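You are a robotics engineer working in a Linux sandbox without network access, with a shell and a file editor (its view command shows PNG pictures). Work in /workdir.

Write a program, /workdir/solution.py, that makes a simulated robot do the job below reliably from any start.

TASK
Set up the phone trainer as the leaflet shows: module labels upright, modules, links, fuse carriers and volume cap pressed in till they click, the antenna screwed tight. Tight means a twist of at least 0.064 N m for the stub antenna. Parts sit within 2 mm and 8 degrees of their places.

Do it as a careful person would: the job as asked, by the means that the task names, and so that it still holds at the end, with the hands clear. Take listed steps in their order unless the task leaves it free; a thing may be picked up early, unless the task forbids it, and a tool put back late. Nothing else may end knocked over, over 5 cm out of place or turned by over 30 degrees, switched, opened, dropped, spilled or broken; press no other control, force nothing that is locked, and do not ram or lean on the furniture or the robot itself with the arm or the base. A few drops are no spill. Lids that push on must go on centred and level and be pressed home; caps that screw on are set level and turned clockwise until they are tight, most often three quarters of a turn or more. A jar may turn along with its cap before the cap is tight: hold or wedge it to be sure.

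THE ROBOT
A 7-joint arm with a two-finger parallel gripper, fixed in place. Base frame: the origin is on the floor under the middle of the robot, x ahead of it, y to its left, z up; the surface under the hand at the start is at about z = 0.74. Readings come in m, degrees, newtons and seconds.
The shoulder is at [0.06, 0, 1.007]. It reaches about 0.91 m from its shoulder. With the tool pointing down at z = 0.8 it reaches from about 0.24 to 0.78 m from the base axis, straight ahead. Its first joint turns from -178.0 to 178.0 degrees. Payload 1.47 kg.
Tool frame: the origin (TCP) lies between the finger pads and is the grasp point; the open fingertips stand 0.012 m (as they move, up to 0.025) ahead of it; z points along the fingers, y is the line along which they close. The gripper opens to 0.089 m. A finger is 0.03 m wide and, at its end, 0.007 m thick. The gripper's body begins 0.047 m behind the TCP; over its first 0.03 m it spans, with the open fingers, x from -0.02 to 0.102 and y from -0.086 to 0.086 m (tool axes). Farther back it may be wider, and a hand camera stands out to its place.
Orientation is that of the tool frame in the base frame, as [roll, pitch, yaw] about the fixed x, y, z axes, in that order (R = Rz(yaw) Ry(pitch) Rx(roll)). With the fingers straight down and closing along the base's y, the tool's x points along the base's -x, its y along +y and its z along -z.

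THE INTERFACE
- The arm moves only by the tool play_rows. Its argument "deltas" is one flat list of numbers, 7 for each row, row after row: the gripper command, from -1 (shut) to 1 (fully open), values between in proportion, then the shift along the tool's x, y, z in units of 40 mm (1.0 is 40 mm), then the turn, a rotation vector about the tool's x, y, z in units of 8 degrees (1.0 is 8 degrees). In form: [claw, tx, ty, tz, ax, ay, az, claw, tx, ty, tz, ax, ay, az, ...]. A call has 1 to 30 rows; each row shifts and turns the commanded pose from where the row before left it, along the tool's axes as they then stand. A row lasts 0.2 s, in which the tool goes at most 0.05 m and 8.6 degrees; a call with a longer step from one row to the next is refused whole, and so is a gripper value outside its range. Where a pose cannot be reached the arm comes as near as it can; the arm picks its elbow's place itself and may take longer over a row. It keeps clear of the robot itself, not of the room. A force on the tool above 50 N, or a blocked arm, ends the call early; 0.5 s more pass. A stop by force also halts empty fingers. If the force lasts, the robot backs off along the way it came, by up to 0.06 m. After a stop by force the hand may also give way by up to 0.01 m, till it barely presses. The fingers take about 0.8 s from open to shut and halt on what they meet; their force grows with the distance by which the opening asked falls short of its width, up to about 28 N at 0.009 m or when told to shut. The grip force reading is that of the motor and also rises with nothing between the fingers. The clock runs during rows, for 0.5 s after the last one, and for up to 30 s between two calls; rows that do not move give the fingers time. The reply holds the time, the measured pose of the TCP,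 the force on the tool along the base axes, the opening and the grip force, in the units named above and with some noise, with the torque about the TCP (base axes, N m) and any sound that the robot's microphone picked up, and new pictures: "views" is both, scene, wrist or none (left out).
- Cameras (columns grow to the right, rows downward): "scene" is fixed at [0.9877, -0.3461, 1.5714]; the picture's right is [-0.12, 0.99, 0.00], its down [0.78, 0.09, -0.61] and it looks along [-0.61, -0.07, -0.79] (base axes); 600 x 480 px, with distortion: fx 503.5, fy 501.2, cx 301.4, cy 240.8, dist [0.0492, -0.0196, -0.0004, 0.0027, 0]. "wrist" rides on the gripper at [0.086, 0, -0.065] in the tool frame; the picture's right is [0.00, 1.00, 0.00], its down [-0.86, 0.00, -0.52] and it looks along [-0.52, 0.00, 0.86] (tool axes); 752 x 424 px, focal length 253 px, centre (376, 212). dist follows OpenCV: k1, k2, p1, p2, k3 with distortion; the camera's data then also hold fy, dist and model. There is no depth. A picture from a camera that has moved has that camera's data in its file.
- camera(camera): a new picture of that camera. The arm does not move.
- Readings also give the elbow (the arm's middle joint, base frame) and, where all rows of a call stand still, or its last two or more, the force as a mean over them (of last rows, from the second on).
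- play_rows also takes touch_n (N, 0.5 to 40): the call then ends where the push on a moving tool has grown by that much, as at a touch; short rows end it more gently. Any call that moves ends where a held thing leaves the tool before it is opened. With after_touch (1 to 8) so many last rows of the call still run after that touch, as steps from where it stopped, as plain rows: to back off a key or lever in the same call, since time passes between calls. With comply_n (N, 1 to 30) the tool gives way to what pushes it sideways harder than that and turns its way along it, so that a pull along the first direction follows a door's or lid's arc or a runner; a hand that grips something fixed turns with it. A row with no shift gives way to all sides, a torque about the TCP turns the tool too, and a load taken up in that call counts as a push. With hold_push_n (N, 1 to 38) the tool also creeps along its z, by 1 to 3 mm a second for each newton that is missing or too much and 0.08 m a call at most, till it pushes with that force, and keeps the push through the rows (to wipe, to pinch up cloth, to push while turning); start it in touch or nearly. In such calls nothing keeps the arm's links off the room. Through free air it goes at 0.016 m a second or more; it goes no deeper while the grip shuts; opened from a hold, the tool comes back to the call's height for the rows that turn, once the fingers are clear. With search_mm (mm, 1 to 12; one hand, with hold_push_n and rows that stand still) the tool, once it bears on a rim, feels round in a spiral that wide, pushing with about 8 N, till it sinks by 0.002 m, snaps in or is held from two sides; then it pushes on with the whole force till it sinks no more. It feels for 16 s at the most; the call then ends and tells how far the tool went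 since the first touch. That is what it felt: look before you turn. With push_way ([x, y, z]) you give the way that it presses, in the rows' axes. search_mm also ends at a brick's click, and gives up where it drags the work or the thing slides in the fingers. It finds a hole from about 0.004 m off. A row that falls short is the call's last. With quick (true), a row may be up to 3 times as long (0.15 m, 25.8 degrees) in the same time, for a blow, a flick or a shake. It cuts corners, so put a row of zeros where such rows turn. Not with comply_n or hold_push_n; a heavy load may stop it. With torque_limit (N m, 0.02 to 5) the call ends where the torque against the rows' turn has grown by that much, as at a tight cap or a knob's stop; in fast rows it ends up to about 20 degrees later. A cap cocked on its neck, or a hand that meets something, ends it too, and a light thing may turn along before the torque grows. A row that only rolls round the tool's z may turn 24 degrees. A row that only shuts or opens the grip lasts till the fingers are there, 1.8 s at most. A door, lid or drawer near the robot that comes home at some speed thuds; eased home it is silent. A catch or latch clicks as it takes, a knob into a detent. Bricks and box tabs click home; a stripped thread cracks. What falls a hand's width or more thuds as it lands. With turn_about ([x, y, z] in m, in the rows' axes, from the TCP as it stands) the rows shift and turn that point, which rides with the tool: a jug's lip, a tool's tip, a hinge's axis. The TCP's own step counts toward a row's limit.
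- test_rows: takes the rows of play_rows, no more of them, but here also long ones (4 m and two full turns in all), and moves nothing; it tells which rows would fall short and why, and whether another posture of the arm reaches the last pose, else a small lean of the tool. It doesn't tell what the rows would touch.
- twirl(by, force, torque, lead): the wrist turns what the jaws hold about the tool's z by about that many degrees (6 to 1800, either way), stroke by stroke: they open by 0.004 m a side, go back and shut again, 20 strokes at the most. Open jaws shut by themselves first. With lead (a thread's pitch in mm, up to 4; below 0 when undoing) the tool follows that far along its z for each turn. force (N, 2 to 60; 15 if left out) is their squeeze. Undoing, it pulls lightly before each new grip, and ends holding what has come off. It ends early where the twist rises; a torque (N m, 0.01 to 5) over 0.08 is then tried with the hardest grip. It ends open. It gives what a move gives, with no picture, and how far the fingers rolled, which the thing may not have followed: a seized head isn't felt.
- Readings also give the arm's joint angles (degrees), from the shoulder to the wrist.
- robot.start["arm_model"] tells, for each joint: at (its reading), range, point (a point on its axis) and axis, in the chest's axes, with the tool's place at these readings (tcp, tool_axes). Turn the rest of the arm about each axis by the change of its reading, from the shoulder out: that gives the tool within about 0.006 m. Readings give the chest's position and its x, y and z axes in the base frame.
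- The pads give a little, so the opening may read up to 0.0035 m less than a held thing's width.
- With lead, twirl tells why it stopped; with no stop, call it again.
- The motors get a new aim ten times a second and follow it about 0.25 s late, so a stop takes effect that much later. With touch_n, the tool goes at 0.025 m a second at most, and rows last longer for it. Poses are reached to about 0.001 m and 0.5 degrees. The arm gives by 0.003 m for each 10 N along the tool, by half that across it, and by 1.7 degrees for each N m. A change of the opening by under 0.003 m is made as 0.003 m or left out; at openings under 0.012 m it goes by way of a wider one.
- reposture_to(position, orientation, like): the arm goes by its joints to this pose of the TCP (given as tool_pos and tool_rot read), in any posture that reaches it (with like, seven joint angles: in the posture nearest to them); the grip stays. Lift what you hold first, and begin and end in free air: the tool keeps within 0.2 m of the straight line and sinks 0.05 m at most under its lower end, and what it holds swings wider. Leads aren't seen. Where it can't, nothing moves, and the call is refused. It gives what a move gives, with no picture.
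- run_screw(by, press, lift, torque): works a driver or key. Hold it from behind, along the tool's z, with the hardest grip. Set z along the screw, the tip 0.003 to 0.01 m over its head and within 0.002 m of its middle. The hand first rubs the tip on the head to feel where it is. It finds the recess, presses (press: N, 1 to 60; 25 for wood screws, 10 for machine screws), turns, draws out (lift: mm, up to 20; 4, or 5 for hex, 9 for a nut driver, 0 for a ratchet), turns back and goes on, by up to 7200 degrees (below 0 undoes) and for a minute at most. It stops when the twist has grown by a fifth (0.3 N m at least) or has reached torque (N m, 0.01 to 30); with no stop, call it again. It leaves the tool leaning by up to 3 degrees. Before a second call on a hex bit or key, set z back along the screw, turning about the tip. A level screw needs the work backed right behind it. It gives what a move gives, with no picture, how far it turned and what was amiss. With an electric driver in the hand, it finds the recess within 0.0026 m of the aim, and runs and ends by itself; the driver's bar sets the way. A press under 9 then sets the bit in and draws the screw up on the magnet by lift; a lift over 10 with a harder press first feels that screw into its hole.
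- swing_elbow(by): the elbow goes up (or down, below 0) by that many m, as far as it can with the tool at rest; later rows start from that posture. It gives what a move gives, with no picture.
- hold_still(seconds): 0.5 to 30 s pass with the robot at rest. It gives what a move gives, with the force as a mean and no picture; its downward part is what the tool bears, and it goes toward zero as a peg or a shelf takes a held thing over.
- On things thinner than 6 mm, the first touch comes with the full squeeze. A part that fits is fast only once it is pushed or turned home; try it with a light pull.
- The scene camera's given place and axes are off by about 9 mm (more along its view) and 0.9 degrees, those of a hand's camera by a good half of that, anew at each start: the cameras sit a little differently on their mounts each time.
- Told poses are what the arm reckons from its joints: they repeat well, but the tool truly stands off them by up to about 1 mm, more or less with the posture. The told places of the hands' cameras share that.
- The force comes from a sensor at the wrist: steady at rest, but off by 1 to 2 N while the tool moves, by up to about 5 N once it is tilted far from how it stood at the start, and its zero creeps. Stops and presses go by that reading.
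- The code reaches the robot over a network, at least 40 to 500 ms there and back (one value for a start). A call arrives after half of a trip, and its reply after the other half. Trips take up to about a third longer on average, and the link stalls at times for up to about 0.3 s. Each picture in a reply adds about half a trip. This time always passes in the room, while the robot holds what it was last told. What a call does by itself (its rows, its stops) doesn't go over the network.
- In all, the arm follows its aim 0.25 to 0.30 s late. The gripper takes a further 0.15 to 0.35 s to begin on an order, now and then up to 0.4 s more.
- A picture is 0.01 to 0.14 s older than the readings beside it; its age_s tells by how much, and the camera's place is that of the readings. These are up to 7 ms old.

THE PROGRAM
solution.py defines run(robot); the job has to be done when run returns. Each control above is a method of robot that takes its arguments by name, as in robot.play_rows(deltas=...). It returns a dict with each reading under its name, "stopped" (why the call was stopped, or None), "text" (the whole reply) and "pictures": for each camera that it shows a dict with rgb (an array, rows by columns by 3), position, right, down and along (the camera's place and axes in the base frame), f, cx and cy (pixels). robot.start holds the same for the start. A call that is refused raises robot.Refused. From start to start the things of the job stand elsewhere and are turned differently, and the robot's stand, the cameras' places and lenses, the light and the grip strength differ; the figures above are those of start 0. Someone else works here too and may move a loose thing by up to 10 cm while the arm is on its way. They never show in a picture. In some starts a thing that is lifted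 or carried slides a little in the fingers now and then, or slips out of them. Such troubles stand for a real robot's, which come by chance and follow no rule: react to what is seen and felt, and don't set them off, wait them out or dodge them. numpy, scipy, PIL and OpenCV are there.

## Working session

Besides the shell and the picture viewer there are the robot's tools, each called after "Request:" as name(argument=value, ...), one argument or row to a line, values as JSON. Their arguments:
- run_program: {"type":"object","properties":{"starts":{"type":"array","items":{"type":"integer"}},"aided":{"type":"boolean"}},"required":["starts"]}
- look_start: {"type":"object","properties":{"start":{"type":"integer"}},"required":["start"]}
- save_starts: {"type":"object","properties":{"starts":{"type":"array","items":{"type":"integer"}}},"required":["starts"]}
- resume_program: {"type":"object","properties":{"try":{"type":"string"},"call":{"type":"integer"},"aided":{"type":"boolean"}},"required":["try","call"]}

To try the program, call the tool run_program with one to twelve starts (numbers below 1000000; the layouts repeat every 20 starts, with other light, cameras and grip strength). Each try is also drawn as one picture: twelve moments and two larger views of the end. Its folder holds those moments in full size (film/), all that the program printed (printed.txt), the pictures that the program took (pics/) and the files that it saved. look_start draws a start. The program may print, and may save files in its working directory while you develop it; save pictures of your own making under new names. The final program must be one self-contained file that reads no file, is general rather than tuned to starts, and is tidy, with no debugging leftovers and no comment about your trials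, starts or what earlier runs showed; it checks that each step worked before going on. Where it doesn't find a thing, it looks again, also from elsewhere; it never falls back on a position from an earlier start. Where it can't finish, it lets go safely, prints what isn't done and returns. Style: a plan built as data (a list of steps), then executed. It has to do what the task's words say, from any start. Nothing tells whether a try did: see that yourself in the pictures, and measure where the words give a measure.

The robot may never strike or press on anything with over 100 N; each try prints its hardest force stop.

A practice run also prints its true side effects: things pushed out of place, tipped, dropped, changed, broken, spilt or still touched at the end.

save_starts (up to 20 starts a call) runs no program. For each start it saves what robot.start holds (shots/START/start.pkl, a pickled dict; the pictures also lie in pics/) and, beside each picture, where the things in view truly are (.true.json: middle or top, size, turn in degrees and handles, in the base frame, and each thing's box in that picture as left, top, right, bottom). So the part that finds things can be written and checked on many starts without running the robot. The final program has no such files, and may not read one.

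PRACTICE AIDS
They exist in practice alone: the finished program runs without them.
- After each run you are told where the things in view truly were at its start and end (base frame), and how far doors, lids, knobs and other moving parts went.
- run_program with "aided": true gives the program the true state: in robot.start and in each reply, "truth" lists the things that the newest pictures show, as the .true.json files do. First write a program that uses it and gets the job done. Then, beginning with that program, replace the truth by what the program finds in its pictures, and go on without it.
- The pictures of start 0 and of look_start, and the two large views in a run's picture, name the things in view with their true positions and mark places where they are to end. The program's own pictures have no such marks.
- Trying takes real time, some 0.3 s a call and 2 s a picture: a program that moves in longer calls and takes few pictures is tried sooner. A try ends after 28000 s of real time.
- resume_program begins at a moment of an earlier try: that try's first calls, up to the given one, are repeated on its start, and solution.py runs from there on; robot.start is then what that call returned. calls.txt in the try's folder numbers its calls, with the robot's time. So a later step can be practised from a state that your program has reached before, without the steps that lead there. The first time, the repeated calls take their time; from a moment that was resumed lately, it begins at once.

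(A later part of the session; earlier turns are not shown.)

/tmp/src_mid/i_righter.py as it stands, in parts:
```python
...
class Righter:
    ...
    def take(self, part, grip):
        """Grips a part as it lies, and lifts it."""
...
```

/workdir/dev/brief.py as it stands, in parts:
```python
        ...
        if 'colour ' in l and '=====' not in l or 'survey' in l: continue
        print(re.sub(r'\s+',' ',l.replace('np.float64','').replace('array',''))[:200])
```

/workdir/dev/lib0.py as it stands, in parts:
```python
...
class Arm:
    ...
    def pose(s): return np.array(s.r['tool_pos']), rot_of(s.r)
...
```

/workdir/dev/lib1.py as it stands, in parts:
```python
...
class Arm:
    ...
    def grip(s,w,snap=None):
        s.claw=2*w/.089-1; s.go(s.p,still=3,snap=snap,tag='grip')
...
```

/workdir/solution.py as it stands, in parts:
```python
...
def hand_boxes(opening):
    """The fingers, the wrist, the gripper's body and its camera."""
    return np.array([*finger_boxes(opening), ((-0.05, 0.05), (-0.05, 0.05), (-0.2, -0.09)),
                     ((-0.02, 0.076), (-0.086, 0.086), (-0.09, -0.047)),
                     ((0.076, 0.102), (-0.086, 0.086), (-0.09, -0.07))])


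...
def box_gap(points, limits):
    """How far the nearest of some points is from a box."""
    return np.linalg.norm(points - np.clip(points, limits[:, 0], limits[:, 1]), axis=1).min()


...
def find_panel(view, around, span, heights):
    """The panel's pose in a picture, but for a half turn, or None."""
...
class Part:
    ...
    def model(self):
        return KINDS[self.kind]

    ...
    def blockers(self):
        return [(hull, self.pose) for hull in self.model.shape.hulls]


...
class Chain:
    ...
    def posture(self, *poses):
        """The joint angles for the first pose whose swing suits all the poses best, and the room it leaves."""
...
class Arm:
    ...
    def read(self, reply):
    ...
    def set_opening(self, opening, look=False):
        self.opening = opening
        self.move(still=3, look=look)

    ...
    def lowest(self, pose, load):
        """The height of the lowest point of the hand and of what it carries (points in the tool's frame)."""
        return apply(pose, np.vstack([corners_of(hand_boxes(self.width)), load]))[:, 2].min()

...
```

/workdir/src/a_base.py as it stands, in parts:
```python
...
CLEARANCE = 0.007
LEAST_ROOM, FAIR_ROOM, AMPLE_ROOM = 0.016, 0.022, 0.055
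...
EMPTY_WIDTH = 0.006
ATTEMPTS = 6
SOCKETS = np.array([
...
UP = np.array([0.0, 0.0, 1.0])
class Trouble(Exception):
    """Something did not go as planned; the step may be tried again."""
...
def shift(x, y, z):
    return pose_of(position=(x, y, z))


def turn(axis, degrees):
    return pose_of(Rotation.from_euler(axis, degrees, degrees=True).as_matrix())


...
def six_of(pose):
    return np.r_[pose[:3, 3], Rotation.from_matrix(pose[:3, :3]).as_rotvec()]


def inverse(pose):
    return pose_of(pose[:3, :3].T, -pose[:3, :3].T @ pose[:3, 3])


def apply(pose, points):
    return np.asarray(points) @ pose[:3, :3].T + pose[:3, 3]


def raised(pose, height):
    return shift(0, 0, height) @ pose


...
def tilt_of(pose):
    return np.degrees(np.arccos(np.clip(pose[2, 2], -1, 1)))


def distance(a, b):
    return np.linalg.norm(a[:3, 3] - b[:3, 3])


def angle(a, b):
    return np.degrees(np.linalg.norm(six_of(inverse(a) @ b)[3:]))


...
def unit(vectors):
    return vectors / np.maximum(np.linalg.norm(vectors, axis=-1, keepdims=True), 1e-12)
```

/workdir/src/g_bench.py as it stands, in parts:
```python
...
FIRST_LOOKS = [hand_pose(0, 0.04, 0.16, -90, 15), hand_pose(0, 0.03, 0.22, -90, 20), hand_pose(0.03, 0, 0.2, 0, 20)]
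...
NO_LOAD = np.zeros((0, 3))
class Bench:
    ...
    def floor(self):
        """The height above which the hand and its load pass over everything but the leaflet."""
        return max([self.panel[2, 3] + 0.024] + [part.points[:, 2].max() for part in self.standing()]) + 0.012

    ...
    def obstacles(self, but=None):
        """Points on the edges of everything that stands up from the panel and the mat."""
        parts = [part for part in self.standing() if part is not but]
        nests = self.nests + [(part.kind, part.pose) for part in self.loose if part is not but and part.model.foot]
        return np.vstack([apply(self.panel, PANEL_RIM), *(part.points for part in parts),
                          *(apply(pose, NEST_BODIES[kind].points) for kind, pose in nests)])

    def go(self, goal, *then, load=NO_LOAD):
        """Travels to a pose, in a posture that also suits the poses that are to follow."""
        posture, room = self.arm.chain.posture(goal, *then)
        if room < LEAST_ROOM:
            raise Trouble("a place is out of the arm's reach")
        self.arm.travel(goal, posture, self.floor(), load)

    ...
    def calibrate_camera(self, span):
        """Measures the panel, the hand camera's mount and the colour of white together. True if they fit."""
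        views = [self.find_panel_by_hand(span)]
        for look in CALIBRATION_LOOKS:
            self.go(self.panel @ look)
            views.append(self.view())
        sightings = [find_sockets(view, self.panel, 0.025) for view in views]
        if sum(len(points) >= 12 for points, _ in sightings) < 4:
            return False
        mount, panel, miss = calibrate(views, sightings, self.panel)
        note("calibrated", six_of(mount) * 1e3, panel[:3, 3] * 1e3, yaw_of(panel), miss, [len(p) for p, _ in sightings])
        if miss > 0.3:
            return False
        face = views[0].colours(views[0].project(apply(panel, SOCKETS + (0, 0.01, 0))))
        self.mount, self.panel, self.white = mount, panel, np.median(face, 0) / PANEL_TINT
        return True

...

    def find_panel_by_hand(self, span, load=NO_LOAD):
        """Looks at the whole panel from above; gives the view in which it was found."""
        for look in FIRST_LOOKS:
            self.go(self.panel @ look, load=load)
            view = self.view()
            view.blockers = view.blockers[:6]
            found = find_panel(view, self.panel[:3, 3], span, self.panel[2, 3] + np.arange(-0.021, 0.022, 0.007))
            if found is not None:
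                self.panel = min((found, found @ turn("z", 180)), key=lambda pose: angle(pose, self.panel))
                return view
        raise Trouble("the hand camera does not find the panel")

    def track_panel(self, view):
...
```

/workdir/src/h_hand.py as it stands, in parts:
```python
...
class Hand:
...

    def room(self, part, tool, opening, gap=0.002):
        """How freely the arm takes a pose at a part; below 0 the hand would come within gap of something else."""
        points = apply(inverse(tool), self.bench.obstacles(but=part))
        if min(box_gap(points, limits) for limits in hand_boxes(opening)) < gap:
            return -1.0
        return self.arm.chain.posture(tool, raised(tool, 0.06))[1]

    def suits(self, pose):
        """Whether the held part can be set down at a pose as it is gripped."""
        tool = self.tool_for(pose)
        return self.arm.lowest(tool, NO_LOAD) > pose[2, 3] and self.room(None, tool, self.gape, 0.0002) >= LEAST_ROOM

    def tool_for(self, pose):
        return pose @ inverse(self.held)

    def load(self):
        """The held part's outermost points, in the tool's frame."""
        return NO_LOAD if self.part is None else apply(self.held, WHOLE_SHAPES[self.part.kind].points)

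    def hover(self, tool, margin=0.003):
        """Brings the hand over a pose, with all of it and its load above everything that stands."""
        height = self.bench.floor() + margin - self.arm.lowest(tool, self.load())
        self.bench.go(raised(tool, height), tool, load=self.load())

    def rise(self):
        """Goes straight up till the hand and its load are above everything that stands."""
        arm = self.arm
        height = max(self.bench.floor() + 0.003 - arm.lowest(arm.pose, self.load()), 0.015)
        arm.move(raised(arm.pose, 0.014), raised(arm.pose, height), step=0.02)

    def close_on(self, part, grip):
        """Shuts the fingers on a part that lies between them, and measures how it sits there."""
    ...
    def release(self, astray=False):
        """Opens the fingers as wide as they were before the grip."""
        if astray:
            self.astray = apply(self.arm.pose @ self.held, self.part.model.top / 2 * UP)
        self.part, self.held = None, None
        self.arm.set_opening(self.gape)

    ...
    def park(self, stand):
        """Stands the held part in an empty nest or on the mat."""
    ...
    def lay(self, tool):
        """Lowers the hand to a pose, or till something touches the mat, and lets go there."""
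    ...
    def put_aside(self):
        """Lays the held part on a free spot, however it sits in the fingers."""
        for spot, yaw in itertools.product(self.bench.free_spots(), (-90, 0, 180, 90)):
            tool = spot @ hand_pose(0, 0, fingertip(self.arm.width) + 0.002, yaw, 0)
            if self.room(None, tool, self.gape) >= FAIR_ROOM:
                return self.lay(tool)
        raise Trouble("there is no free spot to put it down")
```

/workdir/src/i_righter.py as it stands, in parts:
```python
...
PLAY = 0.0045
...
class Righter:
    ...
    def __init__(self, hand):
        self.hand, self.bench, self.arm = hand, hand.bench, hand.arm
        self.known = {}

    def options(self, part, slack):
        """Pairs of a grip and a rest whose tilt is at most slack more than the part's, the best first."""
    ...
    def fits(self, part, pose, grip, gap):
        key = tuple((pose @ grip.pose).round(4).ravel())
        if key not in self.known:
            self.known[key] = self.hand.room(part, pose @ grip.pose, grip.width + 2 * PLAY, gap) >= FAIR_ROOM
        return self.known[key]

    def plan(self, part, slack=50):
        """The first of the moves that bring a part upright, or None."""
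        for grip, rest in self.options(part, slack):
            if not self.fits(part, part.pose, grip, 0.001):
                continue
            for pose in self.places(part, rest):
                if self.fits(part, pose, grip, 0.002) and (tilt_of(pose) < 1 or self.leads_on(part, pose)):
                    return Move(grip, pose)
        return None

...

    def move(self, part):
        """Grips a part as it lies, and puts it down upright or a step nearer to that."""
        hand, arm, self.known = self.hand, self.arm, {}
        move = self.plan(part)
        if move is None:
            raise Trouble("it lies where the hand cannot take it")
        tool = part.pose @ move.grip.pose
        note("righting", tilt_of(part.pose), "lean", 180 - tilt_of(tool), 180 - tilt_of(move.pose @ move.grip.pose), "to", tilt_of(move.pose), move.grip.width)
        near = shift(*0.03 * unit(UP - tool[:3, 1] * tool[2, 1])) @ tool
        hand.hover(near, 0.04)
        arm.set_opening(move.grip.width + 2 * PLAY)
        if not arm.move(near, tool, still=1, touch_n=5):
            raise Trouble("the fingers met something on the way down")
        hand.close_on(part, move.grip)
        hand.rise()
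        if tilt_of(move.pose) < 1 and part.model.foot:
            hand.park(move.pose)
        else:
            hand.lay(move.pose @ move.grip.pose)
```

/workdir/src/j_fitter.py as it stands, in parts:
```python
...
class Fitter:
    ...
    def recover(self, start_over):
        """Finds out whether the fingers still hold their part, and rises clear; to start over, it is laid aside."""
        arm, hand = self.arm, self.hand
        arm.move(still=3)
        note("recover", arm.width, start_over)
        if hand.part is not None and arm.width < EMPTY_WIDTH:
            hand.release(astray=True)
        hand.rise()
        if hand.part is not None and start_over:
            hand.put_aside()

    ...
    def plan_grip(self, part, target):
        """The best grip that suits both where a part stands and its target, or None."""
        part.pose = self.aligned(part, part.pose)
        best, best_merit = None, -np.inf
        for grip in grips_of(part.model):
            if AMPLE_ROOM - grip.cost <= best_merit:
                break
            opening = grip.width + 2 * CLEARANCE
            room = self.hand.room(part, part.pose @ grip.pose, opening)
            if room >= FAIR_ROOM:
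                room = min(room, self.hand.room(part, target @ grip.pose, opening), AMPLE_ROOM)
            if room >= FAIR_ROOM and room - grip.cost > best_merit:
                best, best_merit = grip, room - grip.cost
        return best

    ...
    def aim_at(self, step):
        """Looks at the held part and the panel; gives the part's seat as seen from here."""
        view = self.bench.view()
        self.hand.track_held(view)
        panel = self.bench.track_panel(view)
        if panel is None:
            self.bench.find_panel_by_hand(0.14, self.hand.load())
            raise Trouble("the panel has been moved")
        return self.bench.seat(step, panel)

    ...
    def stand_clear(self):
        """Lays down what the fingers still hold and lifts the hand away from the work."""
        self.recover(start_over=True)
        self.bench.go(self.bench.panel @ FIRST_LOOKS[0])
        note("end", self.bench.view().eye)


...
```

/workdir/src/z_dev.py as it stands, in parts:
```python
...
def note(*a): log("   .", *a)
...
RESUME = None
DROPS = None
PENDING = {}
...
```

View /workdir/runs/020_start13/film.png

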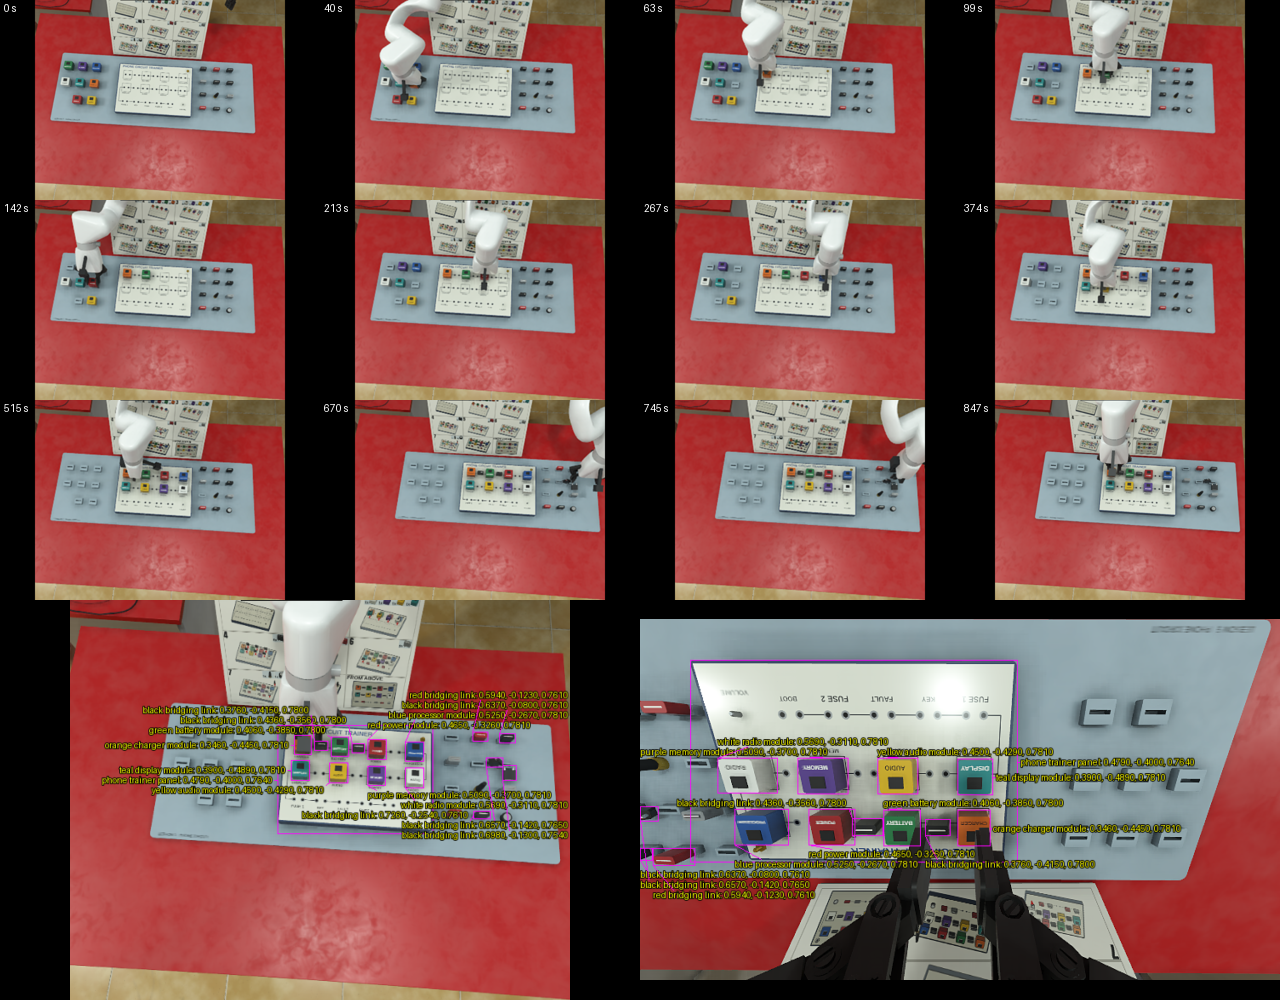

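```bash
cd /workdir; grep -n -E "=====|^The|calibrated|\. panel" runs/020_start13/notes.txt | cut -c1-170 | awk '{$1=$1};1' | head -70
```

```text
11: . calibrated [ 4.96 -0.22 -4.11 -1.13 -5.59 -3.09] [ 413.9 -484.71 774.77] 45.00541072408045 0.03598794364586411 [37, 27, 28, 35, 29]
18: . ===== 14 (2, 'module', 'orange', (-0.126, 0.062), 'press')
30: . panel [-0.37 -0.2 0.13 0.64 1.79 0.7 ] 1.0 22
33: . panel [0.16 0.12 0.02 0.31 1.56 0.02] 0.99 15
59: . ===== 44 (2, 'module', 'green', (-0.042, 0.062), 'press')
71: . panel [ 0.11 0.12 0.1 0.69 1.03 -0.46] 1.0 26
74: . panel [-0.04 0.13 0.09 1.08 1.02 -0.6 ] 0.97 21
99: . ===== 73 (2, 'module', 'red', (0.042, 0.062), 'press')
139: . panel [ 0.06 -0.32 -0.02 1.22 0.03 0.27] 0.99 23
142: . panel [ 0.1 0.28 -0.03 0.98 0.02 -0.01] 1.0 17
167: . ===== 121 (2, 'module', 'blue', (0.126, 0.062), 'press')
179: . panel [-0.1 -0.15 -0.05 1.25 -0.42 0.21] 1.0 15
182: . panel [-0.03 0.06 0.15 0.89 0.02 -0.47] 1.0 10
208: . ===== 151 (3, 'module', 'teal', (-0.126, 0.0), 'press')
220: . panel [-0.16 0.05 0.26 -0.02 1.2 0.68] 0.95 24
223: . panel [-0.29 -0.25 0.17 0.06 1.65 -0.24] 0.91 17
252: . ===== 184 (3, 'module', 'yellow', (-0.042, 0.0), 'press')
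264: . panel [ 0.28 0.04 0.22 -0.26 0.67 -0.12] 1.0 20
267: . panel [-0.1 -0.1 0.12 -0.24 0.72 -0.05] 1.0 19
294: . ===== 214 (3, 'module', 'purple', (0.042, 0.0), 'press')
306: . panel [ 0.49 -0.02 0.13 0.33 -0.01 0.16] 0.95 20
309: . panel [-0.01 0.11 0.08 0.66 -0.16 0. ] 0.93 14
337: . ===== 246 (3, 'module', 'white', (0.126, 0.0), 'press')
351: . panel [ 0.11 -0.02 -0.2 0.77 -1.39 0.55] 1.0 12
354: . panel [-0.01 -0.17 -0.11 -0.08 -0.97 0. ] 1.0 9
381: . ===== 278 (4, 'link', 'black', (-0.084, 0.062), 'press')
393: . panel [-0.58 -0.11 0.07 -0.15 0.88 -0.36] 1.0 14
396: . panel [ 0.21 0.34 0.07 -0.11 0.93 -0.41] 1.0 11
408: . ===== 295 (4, 'link', 'black', (0.0, 0.062), 'press')
420: . panel [-0.09 -0.31 0.21 -0.59 0.25 -0.04] 0.98 14
423: . panel [-0.03 0.16 -0.05 -0.33 0.77 0.13] 0.98 12
446: . ===== 322 (4, 'link', 'black', (0.084, 0.062), 'press')
455:The black link: it has slipped out of the fingers.
503:The black link: the fingers met something on the way down.
574:The black link: a place is out of the arm's reach.
601:The black link: it does not stand as it was seen.
608:The black link: it does not stand as it was seen.
615:The black link: it does not stand as it was seen.
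```

```bash
cd /workdir && sed -n 424,622p runs/020_start13/notes.txt | sed 's/np.float64//g; s/; the commanded pose is now the measured one//; s/stops so far.*N//' | awk '{$1=$1};1' | cut -c1-200 | grep -v survey
```

```text
#304 play t538 [ 3.8 61.5 37.8] F [ 0.6 -2.3 0. ] w 0.012 J [-48 24 -2 113 -21 44 -79] touch_n TOUCH
. inserted [-0.38 -0.31 1.57 -1.33 6.3 -1.11]
#305 play t540 [ 3.8 61.5 37.6] F [ 0.9 -0.9 4.4] w 0.012 J [-48 24 -2 113 -21 44 -79]
#306 play t541 [ 3.8 61.4 37.4] F [ 1. -0.1 8.8] w 0.012 J [-48 24 -2 113 -21 43 -79]
#307 play t542 [ 4. 61.5 37.3] F [ 0.2 -0.7 12.4] w 0.012 J [-48 24 -2 113 -22 43 -78]
#308 play t543 [ 4. 61.2 37. ] F [ 0.3 -0.4 16.5] w 0.012 J [-47 24 -2 114 -22 42 -78]
#309 play t545 [ 3.7 61.3 37.7] F [ 0.7 -0.9 2.3] w 0.012 J [-48 24 -2 113 -21 44 -79]
. home link False [-0.45 -0.45 1.47 0.36 6.3 -3.32]
#310 play t547 [ 3.8 61.1 36.6] F [ 0.7 -0.7 0.3] w 0.026 J [-48 25 -2 113 -21 44 -79]
#311 play t548 [ 3.9 61.9 67.1] F [ 0.9 -0.6 -0.5] w 0.026 J [-48 21 -2 112 -20 48 -80]
#312 repo t549 [-0.4 61. 76.9] F [ 0.8 -0.6 -0.3] w 0.026 J [ -55 21 0 110 0 50 -100]
#313 play t551 [-0.8 62. 64.7] F [ 0.7 -0.7 -0.4] w 0.0 J [ -55 22 0 111 0 47 -100]
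#314 play t552 [-1.5 61.4 48.1] F [ 0.7 -0.6 0.6] w 0.0 J [ -55 24 0 111 0 45 -100] touch_n TOUCH
#315 play t554 [-1.6 61.1 48.1] F [ 1. -0.6 4.1] w 0.0 J [ -55 24 0 111 0 45 -100]
#316 play t555 [-1.5 60.9 48. ] F [0.5 0.2 8.3] w 0.0 J [ -55 23 0 112 0 44 -100]
#317 play t556 [-1.5 61.2 47.9] F [ 0.7 -0.4 12.1] w 0.0 J [ -55 23 0 112 0 44 -100]
#318 play t558 [-1.6 61.2 47.8] F [ 0.9 -0.2 16.2] w 0.0 J [ -55 23 0 112 0 44 -100]
#319 play t559 [-1.6 61.2 47.7] F [ 1.2 0.5 20.5] w 0.0 J [ -55 23 0 112 0 44 -100]
#320 play t560 [-1.4 61.5 46.7] F [ 0.7 -0.7 22.8] w 0.0 J [ -55 23 0 113 0 43 -100] heard: snap
#321 play t562 [-1.5 61.3 46.9] F [ 0.6 -0.6 0.8] w 0.0 J [ -55 24 0 111 0 45 -100]
. pressed True [-0.62 0.04 -0.13]
#322 play t562 [-1.3 61.7 64.6] F [ 0.6 -0.4 0. ] w 0.0 J [ -55 22 0 111 0 47 -100]
. ===== 322 (4, 'link', 'black', (0.084, 0.062), 'press')
#323 repo t564 [277.3 52.2 65. ] F [ 1.2 -0.5 -0.1] w 0.0 J [-26 28 0 102 0 51 -69]
#324 play t566 [276.8 52.3 64.9] F [ 0.7 -0.5 -0.2] w 0.026 J [-27 27 0 102 0 51 -70] wrist
. sight black link [-0.28 0.07 -0.05] 0.97 black link [-0.28 -0.06 -0.06] 0.96
#325 play t569 [275.2 53.2 12.5] F [ 0.8 -0.8 0. ] w 0.026 J [-26 32 0 104 -1 44 -70] touch_n wrist
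. around (array([ 0.07, -0.03, 0.07]), (0.8872632651855489)) [-0.88 -0.57 0.08]
#326 play t571 [275.1 53. 13. ] F [ 0.6 -0.5 0.2] w 0.012 J [-26 32 0 104 -1 44 -70] wrist
. gripped [ 0.14 -0.16 0. -0.22 -0.21 -7.33] [277.14 53.03 -18.01] [ 1.26 0.34 30.23]
#327 play t572 [275. 52.5 80.9] F [ 0.6 -0.4 -0.3] w 0.0 J [-27 26 0 101 0 53 -70] stopped in row 4: the held thing left the tool
The black link: it has slipped out of the fingers.
#328 play t574 [275. 52.5 80.9] F [ 0.6 -0.5 -0.3] w 0.0 J [-27 26 0 101 0 53 -70]
. recover 0.0 False
#329 play t576 [275. 52.5 80.9] F [ 0.6 -0.5 -0.3] w 0.026 J [-27 26 0 101 0 53 -70]
#330 play t577 [275.3 52.4 95.6] F [ 0.8 -0.4 -0.1] w 0.026 J [-27 25 0 100 0 55 -70]
#331 play t579 [275.3 52.4 95.6] F [ 0.7 -0.5 -0.2] w 0.0888 J [-27 25 0 100 0 55 -70]
#332 repo t582 [276.1 51.9 86.5] F [ 0.5 -0.5 -0.3] w 0.0888 J [-24 19 -1 114 -6 35 24]
#333 play t582 [276.1 51.8 86.5] F [ 0.2 -0.6 -0.2] w 0.0888 J [-24 19 -1 114 -6 35 24] wrist
. patch 0.6882153486522591 [308.38 50.94 -7. ]
#334 play t584 [308.5 50.6 86.6] F [ 0.4 -0.6 -0.5] w 0.0888 J [-21 22 -1 111 -8 37 28]
#335 play t584 [307.6 50.5 86.8] F [ 0.2 -0.7 -0.2] w 0.0888 J [-21 22 -1 111 -8 37 28] wrist
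#336 repo t588 [307.6 50.6 86.1] F [ 0.7 -0.4 -0.1] w 0.0888 J [-28 26 1 102 15 49 -82]
#337 play t588 [307.5 50.4 86.2] F [ 0.7 -0.4 -0.1] w 0.0888 J [-28 26 1 102 15 49 -82] wrist
#338 repo t593 [307.7 50.3 86.5] F [ 0.6 -0.6 -0.2] w 0.0888 J [-18 32 -2 91 -11 63 121]
#339 play t594 [307.6 50.3 86.5] F [ 0.7 -0.6 -0.2] w 0.0888 J [-18 32 -2 91 -11 63 121] wrist
. fallen 0.5974591540382922 0.776728425384621 [305.99 54.53 -16. ]
. found 0.776728425384621 True [299.06 53.08 -9. ] [ 0.91 -0.01 -0.41]
. righting 114.30338238487842 lean 15.006667589040717 9.304189384370943 to 89.99999999999999 0.012
#340 repo t604 [312. 52.5 93. ] F [ 0.7 -0.4 -0.3] w 0.0888 J [-19 33 1 88 -15 67 -57]
#341 play t606 [312. 52.4 92.9] F [ 0.7 -0.5 -0.4] w 0.0208 J [-19 33 1 88 -15 67 -56]
#342 play t611 [312. 52.7 2.7] F [ 0.6 -0.6 -0.5] w 0.0208 J [-19 40 0 91 -16 57 -54] touch_n
#343 play t613 [312.1 52.7 2.5] F [ 0.7 -0.9 -0.3] w 0.012 J [-19 40 0 91 -16 57 -54] wrist
. gripped [-0.12 -0.01 -0.3 -0.41 1.3 0.15] [298.74 53.09 -8.98] [-10.99 0.28 14.03]
#344 play t614 [307.9 54.4 66.3] F [ -2.4 -0.4 -22.2] w 0.012 J [-19 35 1 90 -15 65 -56]
#345 play t615 [306.3 54.2 83.2] F [ -3.9 -1.6 -22.6] w 0.012 J [-19 33 0 89 -15 67 -56]
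#346 repo t617 [399.7 70.9 73.7] F [ -6.3 -1.2 -22.1] w 0.012 J [-16 31 0 96 9 51 -67]
#347 play t618 [401. 67.5 68.3] F [-11.9 -2.1 -22.8] w 0.012 J [-17 31 0 96 10 49 -68]
#348 play t620 [412.5 67.6 29.4] F [ 1.3 -0.1 -0.3] w 0.012 J [-17 35 2 98 12 42 -69] touch_n TOUCH
#349 play t622 [408.1 67.7 18.9] F [ 0.6 -0.6 -0.3] w 0.012 J [-17 36 1 98 11 41 -69] touch_n TOUCH
. laid [ 4.38 1.71 -17.46]
#350 play t623 [407.9 68.1 19.7] F [ 0.7 -0.4 -0. ] w 0.0208 J [-17 36 1 98 11 42 -69]
#351 play t625 [407.9 68.8 66.5] F [ 0.6 -0.4 0. ] w 0.0208 J [-17 31 1 97 10 47 -68]
#352 play t627 [408.2 68.7 66.7] F [ 0.7 -0.4 -0. ] w 0.0888 J [-17 31 1 97 10 47 -68]
#353 repo t630 [409.8 67. 87.1] F [ 0.5 -0.4 -0.3] w 0.0888 J [-12 27 -1 102 -9 42 39]
#354 play t631 [409.9 67. 87.1] F [ 0.4 -0.5 -0.3] w 0.0888 J [-12 27 -1 102 -9 42 39] wrist
. patch 0.6748373506170262 [449.26 40.98 -7. ]
#355 play t632 [449.4 40.7 87.2] F [ 0.4 -0.7 0.1] w 0.0888 J [-10 35 0 88 -9 47 40]
#356 play t633 [449. 41. 86.8] F [ 0.4 -0.5 -0.1] w 0.0888 J [-10 35 0 88 -9 47 40] wrist
#357 repo t636 [448.4 40.4 86.5] F [ 0.8 -0.7 0.4] w 0.0888 J [-16 38 1 83 12 54 -67]
#358 play t637 [448.4 40.6 86.6] F [ 0.8 -0.4 0. ] w 0.0888 J [-16 38 1 83 12 54 -67] wrist
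#359 repo t642 [448.1 40.1 87. ] F [ 0.6 -0.4 -0.7] w 0.0888 J [ -8 51 -1 58 -9 78 128]
#360 play t643 [448.2 40.6 86.9] F [ 0.7 -0.5 -0.2] w 0.0888 J [ -8 51 -1 58 -9 78 128] wrist
. fallen 0.5457905626058025 0.8075176935080394 [454.33 46.19 -19. ]
. found 0.8075176935080394 True [451.41 53.98 -18.03] [ 0.03 0.96 -0.27]
. righting 105.60494638883803 lean 15.074251680515061 0.610518664972517 to 89.99999999999999 0.027
#361 repo t654 [449.4 45.5 93.9] F [ 1.3 -0.3 0.1] w 0.0888 J [ -10 63 -16 36 21 96 -159]
#362 play t656 [449.5 45.5 93.8] F [ 1.2 -0.4 0.1] w 0.036 J [ -10 63 -16 36 21 96 -159]
#363 play t660 [451.5 45.2 17. ] F [ 1.2 -0.5 0. ] w 0.036 J [ -7 65 -18 45 24 86 -162] touch_n TOUCH
The black link: the fingers met something on the way down.
#364 play t662 [450.8 45. 17.3] F [ 1.3 -0.5 0.2] w 0.036 J [ -7 65 -18 46 24 85 -162]
. recover 0.036 True
#365 play t663 [450.4 44.9 67.2] F [ 1.3 -0.5 0.1] w 0.036 J [ -8 63 -18 41 23 91 -160]
#366 play t665 [450.4 44.9 67.1] F [ 1.2 -0.5 0.1] w 0.0888 J [ -8 63 -18 41 23 91 -160]
#367 repo t670 [452.2 43.5 87.3] F [ 0.4 -0.4 0.1] w 0.0888 J [-8 35 -2 88 -8 47 40]
#368 play t671 [452. 43.3 87.1] F [ 0.6 -0.5 0. ] w 0.0888 J [-8 35 -2 88 -8 47 40] wrist
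. patch 0.7029413086658366 [418.32 65.49 -7. ]
#369 play t673 [417.9 64.9 86.5] F [ 0.3 -0.6 0. ] w 0.0888 J [-10 28 -2 100 -8 42 39]
#370 play t674 [416.6 64.6 86.3] F [ 0.4 -0.5 -0.1] w 0.0888 J [-10 28 -2 100 -8 42 39] wrist
#371 repo t678 [417.5 64.8 87.1] F [ 0.6 -0.4 0.1] w 0.0888 J [-17 31 1 95 14 50 -70]
#372 play t678 [417.2 64.6 86.9] F [ 0.8 -0.5 0.1] w 0.0888 J [-17 31 0 95 14 50 -70] wrist
#373 repo t683 [416.8 65.3 86.7] F [ 0.6 -0.5 -0.1] w 0.0888 J [ -9 41 -1 75 -10 71 129]
#374 play t684 [417. 65.3 86.9] F [ 0.7 -0.5 -0.2] w 0.0888 J [ -9 41 -1 75 -10 71 129] wrist
. fallen 0.5570808551149987 0.7814449879062813 [417.33 68.65 -13. ]
. found 0.7814449879062813 True [406.22 68.56 -7.44] [ 0.85 -0.02 -0.52]
. righting 121.35780245325026 lean 30.01608611991034 1.363464541257997 to 89.99999999999999 0.012
#375 repo t694 [422.1 67.7 95.4] F [ 0.8 -0.6 -0.4] w 0.0888 J [ -4 57 1 48 -22 96 -48]
#376 play t696 [422.1 67.7 95.6] F [ 0.8 -0.8 -0.5] w 0.0211 J [ -4 57 1 48 -22 96 -48]
#377 play t701 [422.6 67.7 3.2] F [ 0.8 -0.8 -0.5] w 0.0211 J [ -5 62 1 53 -22 86 -44] touch_n
#378 play t703 [422.6 67.7 3.1] F [ 0.8 -0.8 -0.3] w 0.012 J [ -5 62 1 54 -22 86 -44] wrist
. gripped [ 0.05 -0.07 0.11 1.06 -2.35 -1.8 ] [406.34 68.63 -7.45] [-9.93 -0.12 17. ]
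#379 play t704 [422.6 67.5 72.7] F [ 0.8 -0.4 -0.3] w 0.012 J [ -4 58 0 50 -22 93 -46]
#380 play t706 [422.6 67.3 83.9] F [ 0.8 -0.8 -0.5] w 0.012 J [ -4 58 0 49 -22 95 -47]
#381 repo t707 [408.2 69.8 82.6] F [ 0.6 -0.2 -0.2] w 0.012 J [-14 33 0 90 1 56 -60]
#382 play t708 [407. 69.2 70.7] F [ 0.8 -0.4 0.1] w 0.012 J [-14 34 0 91 1 55 -60]
#383 play t711 [408.6 69.7 22.1] F [ 0.8 -0.4 -0.1] w 0.012 J [-14 38 0 93 1 49 -60] touch_n
#384 play t712 [408.8 68.9 12.2] F [0.6 0.1 0.5] w 0.012 J [-14 39 0 92 1 48 -60] touch_n TOUCH
. laid [ 1.08 0.51 -9.77]
#385 play t714 [408.9 68.8 12.2] F [ 0.7 -0.4 0.1] w 0.0208 J [-14 39 0 92 1 48 -60]
#386 play t716 [408.6 69.6 64.5] F [ 0.6 -0.4 -0.2] w 0.0208 J [-15 34 0 91 1 55 -60]
#387 play t718 [408.8 69.2 64.9] F [ 0.7 -0.4 -0.2] w 0.0888 J [-15 34 0 90 1 55 -60]
#388 repo t720 [409.6 68.9 86.6] F [ 0.4 -0.5 -0.3] w 0.0888 J [-11 27 -1 102 -9 42 39]
#389 play t721 [409.7 68.9 86.6] F [ 0.5 -0.4 -0.3] w 0.0888 J [-11 27 -1 102 -9 42 39] wrist
. patch 0.7123073770341556 [417.96 67.73 -7. ]
#390 play t722 [417.8 67.7 86.6] F [ 0.4 -0.5 -0.2] w 0.0888 J [-11 28 -1 100 -9 42 40]
#391 play t723 [417.5 67.6 86.5] F [ 0.5 -0.5 -0.1] w 0.0888 J [-11 28 -1 100 -9 42 39] wrist
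#392 repo t726 [417.8 67.2 86.7] F [ 0.8 -0.4 0. ] w 0.0888 J [-17 30 1 95 13 49 -69]
#393 play t727 [417.7 67.1 86.8] F [ 0.9 -0.3 -0. ] w 0.0888 J [-17 30 1 95 13 49 -69] wrist
#394 repo t732 [417.1 66.7 87. ] F [ 0.8 -0.6 -0.3] w 0.0888 J [ -9 40 -1 76 -10 71 129]
#395 play t733 [417. 66.8 87. ] F [ 0.7 -0.6 -0.5] w 0.0888 J [ -9 40 -1 76 -10 71 129] wrist
. fallen 0.5397428325417417 0.7446608631488635 [418.16 68.92 -10. ]
. found 0.7446608631488635 True [407.04 69.73 -9.84] [ 0.9 -0.01 -0.44]
. righting 115.95925736177678 lean 0.3921005057327136 25.95991056660955 to 89.99999999999999 0.012
#396 repo t743 [415.9 69. 89.3] F [ 0.9 -0.1 -0.3] w 0.0888 J [-15 34 2 87 -1 59 -58]
#397 play t745 [415.9 69. 89.1] F [ 1. -0.3 -0.2] w 0.0204 J [-15 34 2 87 -1 59 -58]
#398 play t749 [414.9 68.9 7.7] F [ 0.9 -0.4 0. ] w 0.0204 J [-14 41 0 90 0 49 -59] touch_n
#399 play t751 [414.9 68.9 7.9] F [ 0.9 -0.3 -0. ] w 0.012 J [-14 41 0 90 0 49 -59] wrist
. gripped [-0.08 -0.19 -0.16 2.23 0.1 -0.49] [406.85 69.92 -9.84] [-8.94 -0.37 16.97]
#400 play t752 [414.6 69.2 77.3] F [ 1.1 -0.6 -0.5] w 0.012 J [-14 35 1 88 0 58 -59]
#401 play t753 [415. 68.8 89.6] F [ 0.6 -0.4 -0.6] w 0.012 J [-14 34 1 87 0 60 -59]
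#402 repo t755 [400.6 69.9 84. ] F [ 1.3 -0.4 -0.1] w 0.012 J [-21 27 1 104 34 44 -90]
#403 play t756 [399.3 68.8 73. ] F [ 1.3 -0.4 -0.1] w 0.012 J [-22 28 1 104 36 42 -92]
#404 play t758 [400.6 69.6 24. ] F [ 1.2 -0.6 0. ] w 0.012 J [-22 33 3 104 38 37 -95] touch_n
#405 play t760 [399.8 69.6 12.6] F [ 1.3 -0.1 0.3] w 0.012 J [-23 35 3 104 38 36 -96] touch_n TOUCH
. laid [ 3.56 -0.2 -7.76]
#406 play t762 [399.8 69.6 12.6] F [ 1.2 -0.3 0.3] w 0.0208 J [-23 35 3 104 38 36 -96]
#407 play t763 [399.6 69.4 68.7] F [ 1.1 -0.4 0.2] w 0.0208 J [-22 28 2 104 35 42 -91]
#408 play t765 [399.9 69. 68.5] F [ 1.3 -0.4 0. ] w 0.0883 J [-22 29 2 104 36 42 -92]
#409 repo t769 [410. 70.4 86.8] F [ 0.7 -0.4 -0.5] w 0.0883 J [-11 27 -1 102 -9 42 39]
#410 play t770 [409.9 70.2 86.7] F [ 0.7 -0.5 -0.4] w 0.0883 J [-11 27 -1 102 -9 42 39] wrist
. patch 0.6667976306724506 [449.13 40.86 -7. ]
#411 play t771 [448.3 39.6 87.8] F [ 0.7 -0.8 0.1] w 0.0883 J [-10 35 -1 88 -9 46 40]
#412 play t772 [447.8 40.1 86.8] F [ 0.6 -0.6 -0.3] w 0.0883 J [-10 35 -1 89 -9 46 40] wrist
#413 repo t775 [447.9 40.3 86.6] F [ 1.1 -0.3 0. ] w 0.0883 J [-16 38 2 83 12 54 -66]
#414 play t776 [448. 40.4 86.4] F [ 1.2 -0.4 0. ] w 0.0883 J [-16 38 2 83 12 54 -66] wrist
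#415 repo t780 [448.3 40. 86. ] F [ 0.7 -0.4 -0.6] w 0.0883 J [ -8 52 -2 57 -8 79 128]
#416 play t781 [448. 40.2 86.5] F [ 1.1 -0.6 -0.4] w 0.0883 J [ -8 52 -2 57 -8 79 128] wrist
. fallen 0.570296942219195 0.8052882554823434 [454.18 45.87 -19. ]
. found 0.8052882554823434 True [451.57 54.15 -18.33] [ 0.01 0.96 -0.28]
. righting 106.0069825289584 lean 15.005263249311838 1.0073871869455786 to 89.99999999999999 0.027
The black link: a place is out of the arm's reach.
#417 play t787 [448. 40.2 86.5] F [ 1.1 -0.6 -0.4] w 0.0883 J [ -8 52 -2 57 -8 79 128]
. recover 0.0883 True
#418 play t788 [448.2 40.3 101.9] F [ 1.1 -0.5 -0.4] w 0.0883 J [ -8 51 -2 56 -8 81 128]
#419 play t789 [448.1 40.4 101.7] F [ 1. -0.5 -0.3] w 0.0883 J [ -8 51 -2 56 -8 81 128]
#420 repo t792 [451.3 42.9 86.6] F [ 0.5 -0.5 -0.5] w 0.0883 J [-10 35 0 88 -9 47 41]
#421 play t792 [451.1 43. 86.8] F [ 0.7 -0.6 -0.3] w 0.0883 J [-10 35 0 89 -9 47 41] wrist
. patch 0.6917524323238261 [421.17 66.46 -7. ]
#422 play t793 [421.2 66.8 86.4] F [ 1.1 -0.2 -0.1] w 0.0883 J [-10 28 -1 100 -9 42 40]
#423 play t794 [420.5 66.5 86.7] F [ 0.8 -0.5 -0.4] w 0.0883 J [-10 28 -1 100 -9 42 40] wrist
#424 repo t797 [420.5 65.1 87.3] F [ 1.3 -0.4 0. ] w 0.0883 J [-17 31 1 94 13 50 -69]
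#425 play t798 [420.2 65.3 86.9] F [ 1.2 -0.3 -0. ] w 0.0883 J [-17 31 1 94 13 50 -69] wrist
#426 repo t803 [420. 65.5 86.4] F [ 0.9 -0.5 -0.4] w 0.0883 J [ -9 41 0 75 -10 71 129]
#427 play t804 [419.9 65.4 86.7] F [ 0.9 -0.4 -0.3] w 0.0883 J [ -9 41 0 75 -10 71 129] wrist
. fallen 0.26699437005771537 0.2935346599925774 [420.42 52. 32. ]
. patch 0.6314296952399414 [445.44 124.78 -7. ]
#428 repo t810 [444.9 124.6 86.6] F [ 0.7 -0.4 -0.3] w 0.0883 J [ -6 23 0 108 -12 40 48]
#429 play t810 [444.9 124.3 86.5] F [ 0.8 -0.4 -0.3] w 0.0883 J [ -6 23 0 108 -12 40 48] wrist
#430 repo t814 [444.7 124.2 86.6] F [ 1.1 -0.4 -0.1] w 0.0883 J [-11 24 1 105 14 45 -65]
#431 play t814 [444.8 124.2 86.7] F [ 1. -0.4 -0.1] w 0.0883 J [-11 24 1 105 14 45 -65] wrist
#432 repo t819 [444.8 124.3 86.8] F [ 1.1 -0.6 -0.1] w 0.0883 J [ -4 34 0 86 -10 68 135]
#433 play t820 [444.7 124.2 86.9] F [ 1. -0.6 -0.3] w 0.0883 J [ -5 34 0 86 -10 68 135] wrist
. fallen 0.9289526468824338 0.9215180812964254 [443.24 130.41 -16. ]
. found 0.9289526468824338 False [444.84 128.4 -17.86] [ 0. -0. 1.]
#434 repo t828 [276.2 -71.6 52.3] F [ 1.1 -0.3 -0.2] w 0.0883 J [-30 54 0 58 0 68 -75]
#435 play t830 [276.3 -71.6 52.1] F [ 1.1 -0.3 -0.1] w 0.0256 J [-30 54 0 58 0 67 -75] wrist
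. sight
The black link: it does not stand as it was seen.
#436 play t832 [276.3 -71.6 52.1] F [ 1.1 -0.3 -0.1] w 0.0256 J [-30 54 0 58 0 67 -75]
. recover 0.0256 True
#437 play t833 [276.2 -71.1 67.2] F [ 1. -0.3 -0.2] w 0.0256 J [-30 53 0 58 0 69 -75]
#438 repo t834 [336.3 53. 64.2] F [ 1.2 -0.6 -0.3] w 0.0256 J [-22 31 2 96 -1 53 -65]
#439 play t836 [336.3 52.6 64.1] F [ 1.1 -0.4 -0.1] w 0.0256 J [-22 31 2 96 -1 53 -65] wrist
. sight
The black link: it does not stand as it was seen.
#440 play t837 [336.2 52.5 64.1] F [ 1.1 -0.4 -0.2] w 0.0256 J [-22 31 2 96 -1 53 -65]
. recover 0.0256 True
#441 play t838 [336.4 52.7 79.1] F [ 1.2 -0.2 -0.2] w 0.0256 J [-22 30 2 95 -1 55 -65]
#442 repo t839 [336.2 114.7 64. ] F [ 0.9 -0.5 0.2] w 0.0256 J [-20 22 2 111 -1 47 -62]
#443 play t840 [336.2 114.6 64. ] F [ 1. -0.4 -0.1] w 0.0256 J [-20 22 2 111 -1 48 -62] wrist
. sight
The black link: it does not stand as it was seen.
#444 play t842 [336.2 114.6 64. ] F [ 1. -0.4 -0.1] w 0.0256 J [-20 22 2 111 -1 48 -62]
. recover 0.0256 True
#445 play t843 [336.4 114. 79.8] F [ 1. -0.1 -0.3] w 0.0256 J [-20 20 2 110 -1 50 -62]
#446 repo t846 [ 0.8 38.8 160.3] F [ 0.6 -0.4 -0.1] w 0.0256 J [-54 9 -1 116 4 40 -13]
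#447 play t847 [ -0.6 39.9 161.3] F [ 0.8 -0.4 -0.2] w 0.0256 J [-54 9 -1 116 4 40 -13] wrist
. end [ 0.43 -0.51 1.02]
Not done: the black link of step 4.
```

```bash
cd /workdir && python - <<'EOF'
def sub(f, a, b):
    s = open(f).read(); assert s.count(a) == 1, (f, a, s.count(a)); open(f, 'w').write(s.replace(a, b))
H, J, I, G = 'src/h_hand.py', 'src/j_fitter.py', 'src/i_righter.py', 'src/g_bench.py'
sub(H, '''    def room(self, part, tool, opening, gap=0.002):
        """How freely the arm takes a pose at a part; below 0 the hand would come within gap of something else."""
        points = apply(inverse(tool), self.bench.obstacles(but=part))
        if min(box_gap(points, limits) for limits in hand_boxes(opening)) < gap:
            return -1.0
        return self.arm.chain.posture(tool, raised(tool, 0.06))[1]
''', '''    def room(self, part, tool, openings, gap=0.002):
        """How freely the arm takes a pose at a part; below 0 the hand, shut or open, comes within gap of another thing."""
        points = apply(inverse(tool), self.bench.obstacles(but=part))
        if any(box_gap(points, limits) < gap for opening in openings for limits in hand_boxes(opening)):
            return -1.0
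        return self.arm.chain.posture(tool, raised(tool, 0.07))[1]
''')
sub(H, '''        tool = self.tool_for(pose)
        return self.arm.lowest(tool, NO_LOAD) > pose[2, 3] and self.room(None, tool, self.gape, 0.0002) >= LEAST_ROOM
''', '''        tool, openings = self.tool_for(pose), (self.arm.width, self.gape)
        return self.arm.lowest(tool, NO_LOAD) > pose[2, 3] and self.room(None, tool, openings, 0.0002) >= LEAST_ROOM
''')
sub(H, "if self.room(None, tool, self.gape) >= FAIR_ROOM:", "if self.room(None, tool, (self.arm.width, self.gape)) >= FAIR_ROOM:")
sub(H, '''    def hover(self, tool, margin=0.003):
        """Brings the hand over a pose, with all of it and its load above everything that stands."""
        height = self.bench.floor() + margin - self.arm.lowest(tool, self.load())
''', '''    def hover(self, tool, least=0.0):
        """Brings the hand over a pose, with all of it and its load above everything that stands and a least height."""
        height = max(self.bench.floor() + 0.003, least) - self.arm.lowest(tool, self.load())
''')
sub(J, '''            opening = grip.width + 2 * CLEARANCE
            room = self.hand.room(part, part.pose @ grip.pose, opening)
            if room >= FAIR_ROOM:
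                room = min(room, self.hand.room(part, target @ grip.pose, opening), AMPLE_ROOM)
''', '''            openings = (grip.width, grip.width + 2 * CLEARANCE)
            room = self.hand.room(part, part.pose @ grip.pose, openings)
            if room >= FAIR_ROOM:
                room = min(room, self.hand.room(part, target @ grip.pose, openings), AMPLE_ROOM)
''')
sub(J, '''            self.bench.find_panel_by_hand(0.14, self.hand.load())
            raise Trouble("the panel has been moved")''', '''            raise Trouble("the panel is not where it was")''')
sub(J, '''        """Finds out whether the fingers still hold their part, and rises clear; to start over, it is laid aside."""''',
 '''        """Rises clear and checks on the held part and the panel; to start over, the part is laid aside."""''')
sub(J, '''        hand.rise()
        if hand.part is not None and start_over:''', '''        hand.rise()
        self.bench.check_panel(hand.load())
        if hand.part is not None and start_over:''')
sub(I, '''            self.known[key] = self.hand.room(part, pose @ grip.pose, grip.width + 2 * PLAY, gap) >= FAIR_ROOM
''', '''            openings = (grip.width, grip.width + 2 * PLAY)
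            self.known[key] = self.hand.room(part, pose @ grip.pose, openings, gap) >= FAIR_ROOM
''')
sub(I, "        self.known = {}\n\n", "        self.known, self.failed = {}, []\n\n")
sub(I, '''            if not self.fits(part, part.pose, grip, 0.001):
                continue
''', '''            tool = part.pose @ grip.pose
            if any(distance(tool, other) < 0.004 and angle(tool, other) < 10 for other in self.failed):
                continue
            if not self.fits(part, part.pose, grip, 0.001):
                continue
''')
s = open(I).read()
a = s.index('    def move(self, part):')
s = s[:a] + '''    def take(self, part, grip):
        """Grips a part as it lies and lifts it; where that fails, the grip is not tried again."""
        hand, arm, tool = self.hand, self.arm, part.pose @ grip.pose
        self.failed.append(tool)
        near = shift(*0.03 * unit(UP - tool[:3, 1] * tool[2, 1])) @ tool
        hand.hover(near, part.points[:, 2].max() + 0.015)
        arm.set_opening(grip.width + 2 * PLAY)
        if not arm.move(near, tool, still=1, touch_n=5):
            raise Trouble("the fingers met something on the way down")
        hand.close_on(part, grip)
        if not arm.move(raised(arm.pose, 0.02), touch_n=10):
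            hand.release(astray=True)
            raise Trouble("it is caught on something")
        hand.rise()
        self.failed = []

    def move(self, part):
        """Takes a part and puts it down upright, or a step nearer to that."""
        self.known = {}
        move = self.plan(part)
        if move is None:
            raise Trouble("it lies where the hand cannot take it")
        note("righting", tilt_of(part.pose), "lean", 180 - tilt_of(part.pose @ move.grip.pose), 180 - tilt_of(move.pose @ move.grip.pose), "to", tilt_of(move.pose), move.grip.width)
        self.take(part, move.grip)
        if tilt_of(move.pose) < 1 and part.model.foot:
            self.hand.park(move.pose)
        else:
            self.hand.lay(move.pose @ move.grip.pose)


'''
open(I, 'w').write(s)
sub(G, '''    def find_panel_by_hand(self, span, load=NO_LOAD):
        """Looks at the whole panel from above; gives the view in which it was found."""
        for look in FIRST_LOOKS:
            self.go(self.panel @ look, load=load)
            view = self.view()
            view.blockers = view.blockers[:6]
            found = find_panel(view, self.panel[:3, 3], span, self.panel[2, 3] + np.arange(-0.021, 0.022, 0.007))
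            if found is not None:
                self.panel = min((found, found @ turn("z", 180)), key=lambda pose: angle(pose, self.panel))
                return view
        raise Trouble("the hand camera does not find the panel")
''', '''    def look_for_panel(self, span, heights, load=NO_LOAD):
        """Looks at the whole panel from above; gives its pose and the view in which it was found."""
        for look in FIRST_LOOKS:
            self.go(self.panel @ look, load=load)
            view = self.view()
            view.blockers = view.blockers[:6]
            found = find_panel(view, self.panel[:3, 3], span, self.panel[2, 3] + heights)
            if found is not None:
                return min((found, found @ turn("z", 180)), key=lambda pose: angle(pose, self.panel)), view
        raise Trouble("the hand camera does not find the panel")

    def check_panel(self, load):
        """Finds the panel anew; if it has been moved, so has all that stands on its mat."""
        found, _ = self.look_for_panel(0.14, np.zeros(1), load)
        found[2, 3] = self.panel[2, 3]
        note("checked", six_of(inverse(self.panel) @ found) * 1e3)
        if distance(found, self.panel) > 0.002 or angle(found, self.panel) > 0.7:
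            moved, self.panel = found @ inverse(self.panel), found
            self.nests = [(kind, moved @ nest) for kind, nest in self.nests]
            for part in self.loose:
                part.pose = moved @ part.pose
''')
sub(G, "        views = [self.find_panel_by_hand(span)]\n", "        self.panel, view = self.look_for_panel(span, np.arange(-0.021, 0.022, 0.007))\n        views = [view]\n")
sub('src/a_base.py', "ATTEMPTS = 6", "ATTEMPTS = 8")
sub(J, '''        self.recover(start_over=True)
        self.bench.go(self.bench.panel @ FIRST_LOOKS[0])
        note("end", self.bench.view().eye)
''', '''        self.recover(start_over=True)
''')
EOF
sed -i 's/^DROPS = None/DROPS = [.5] * 8 + [.6] * 10 + [1, 1]/' src/z_dev.py && ./build.sh && grep -n "find_panel_by_hand" solution.py
```

```text
1862 solution.py
```

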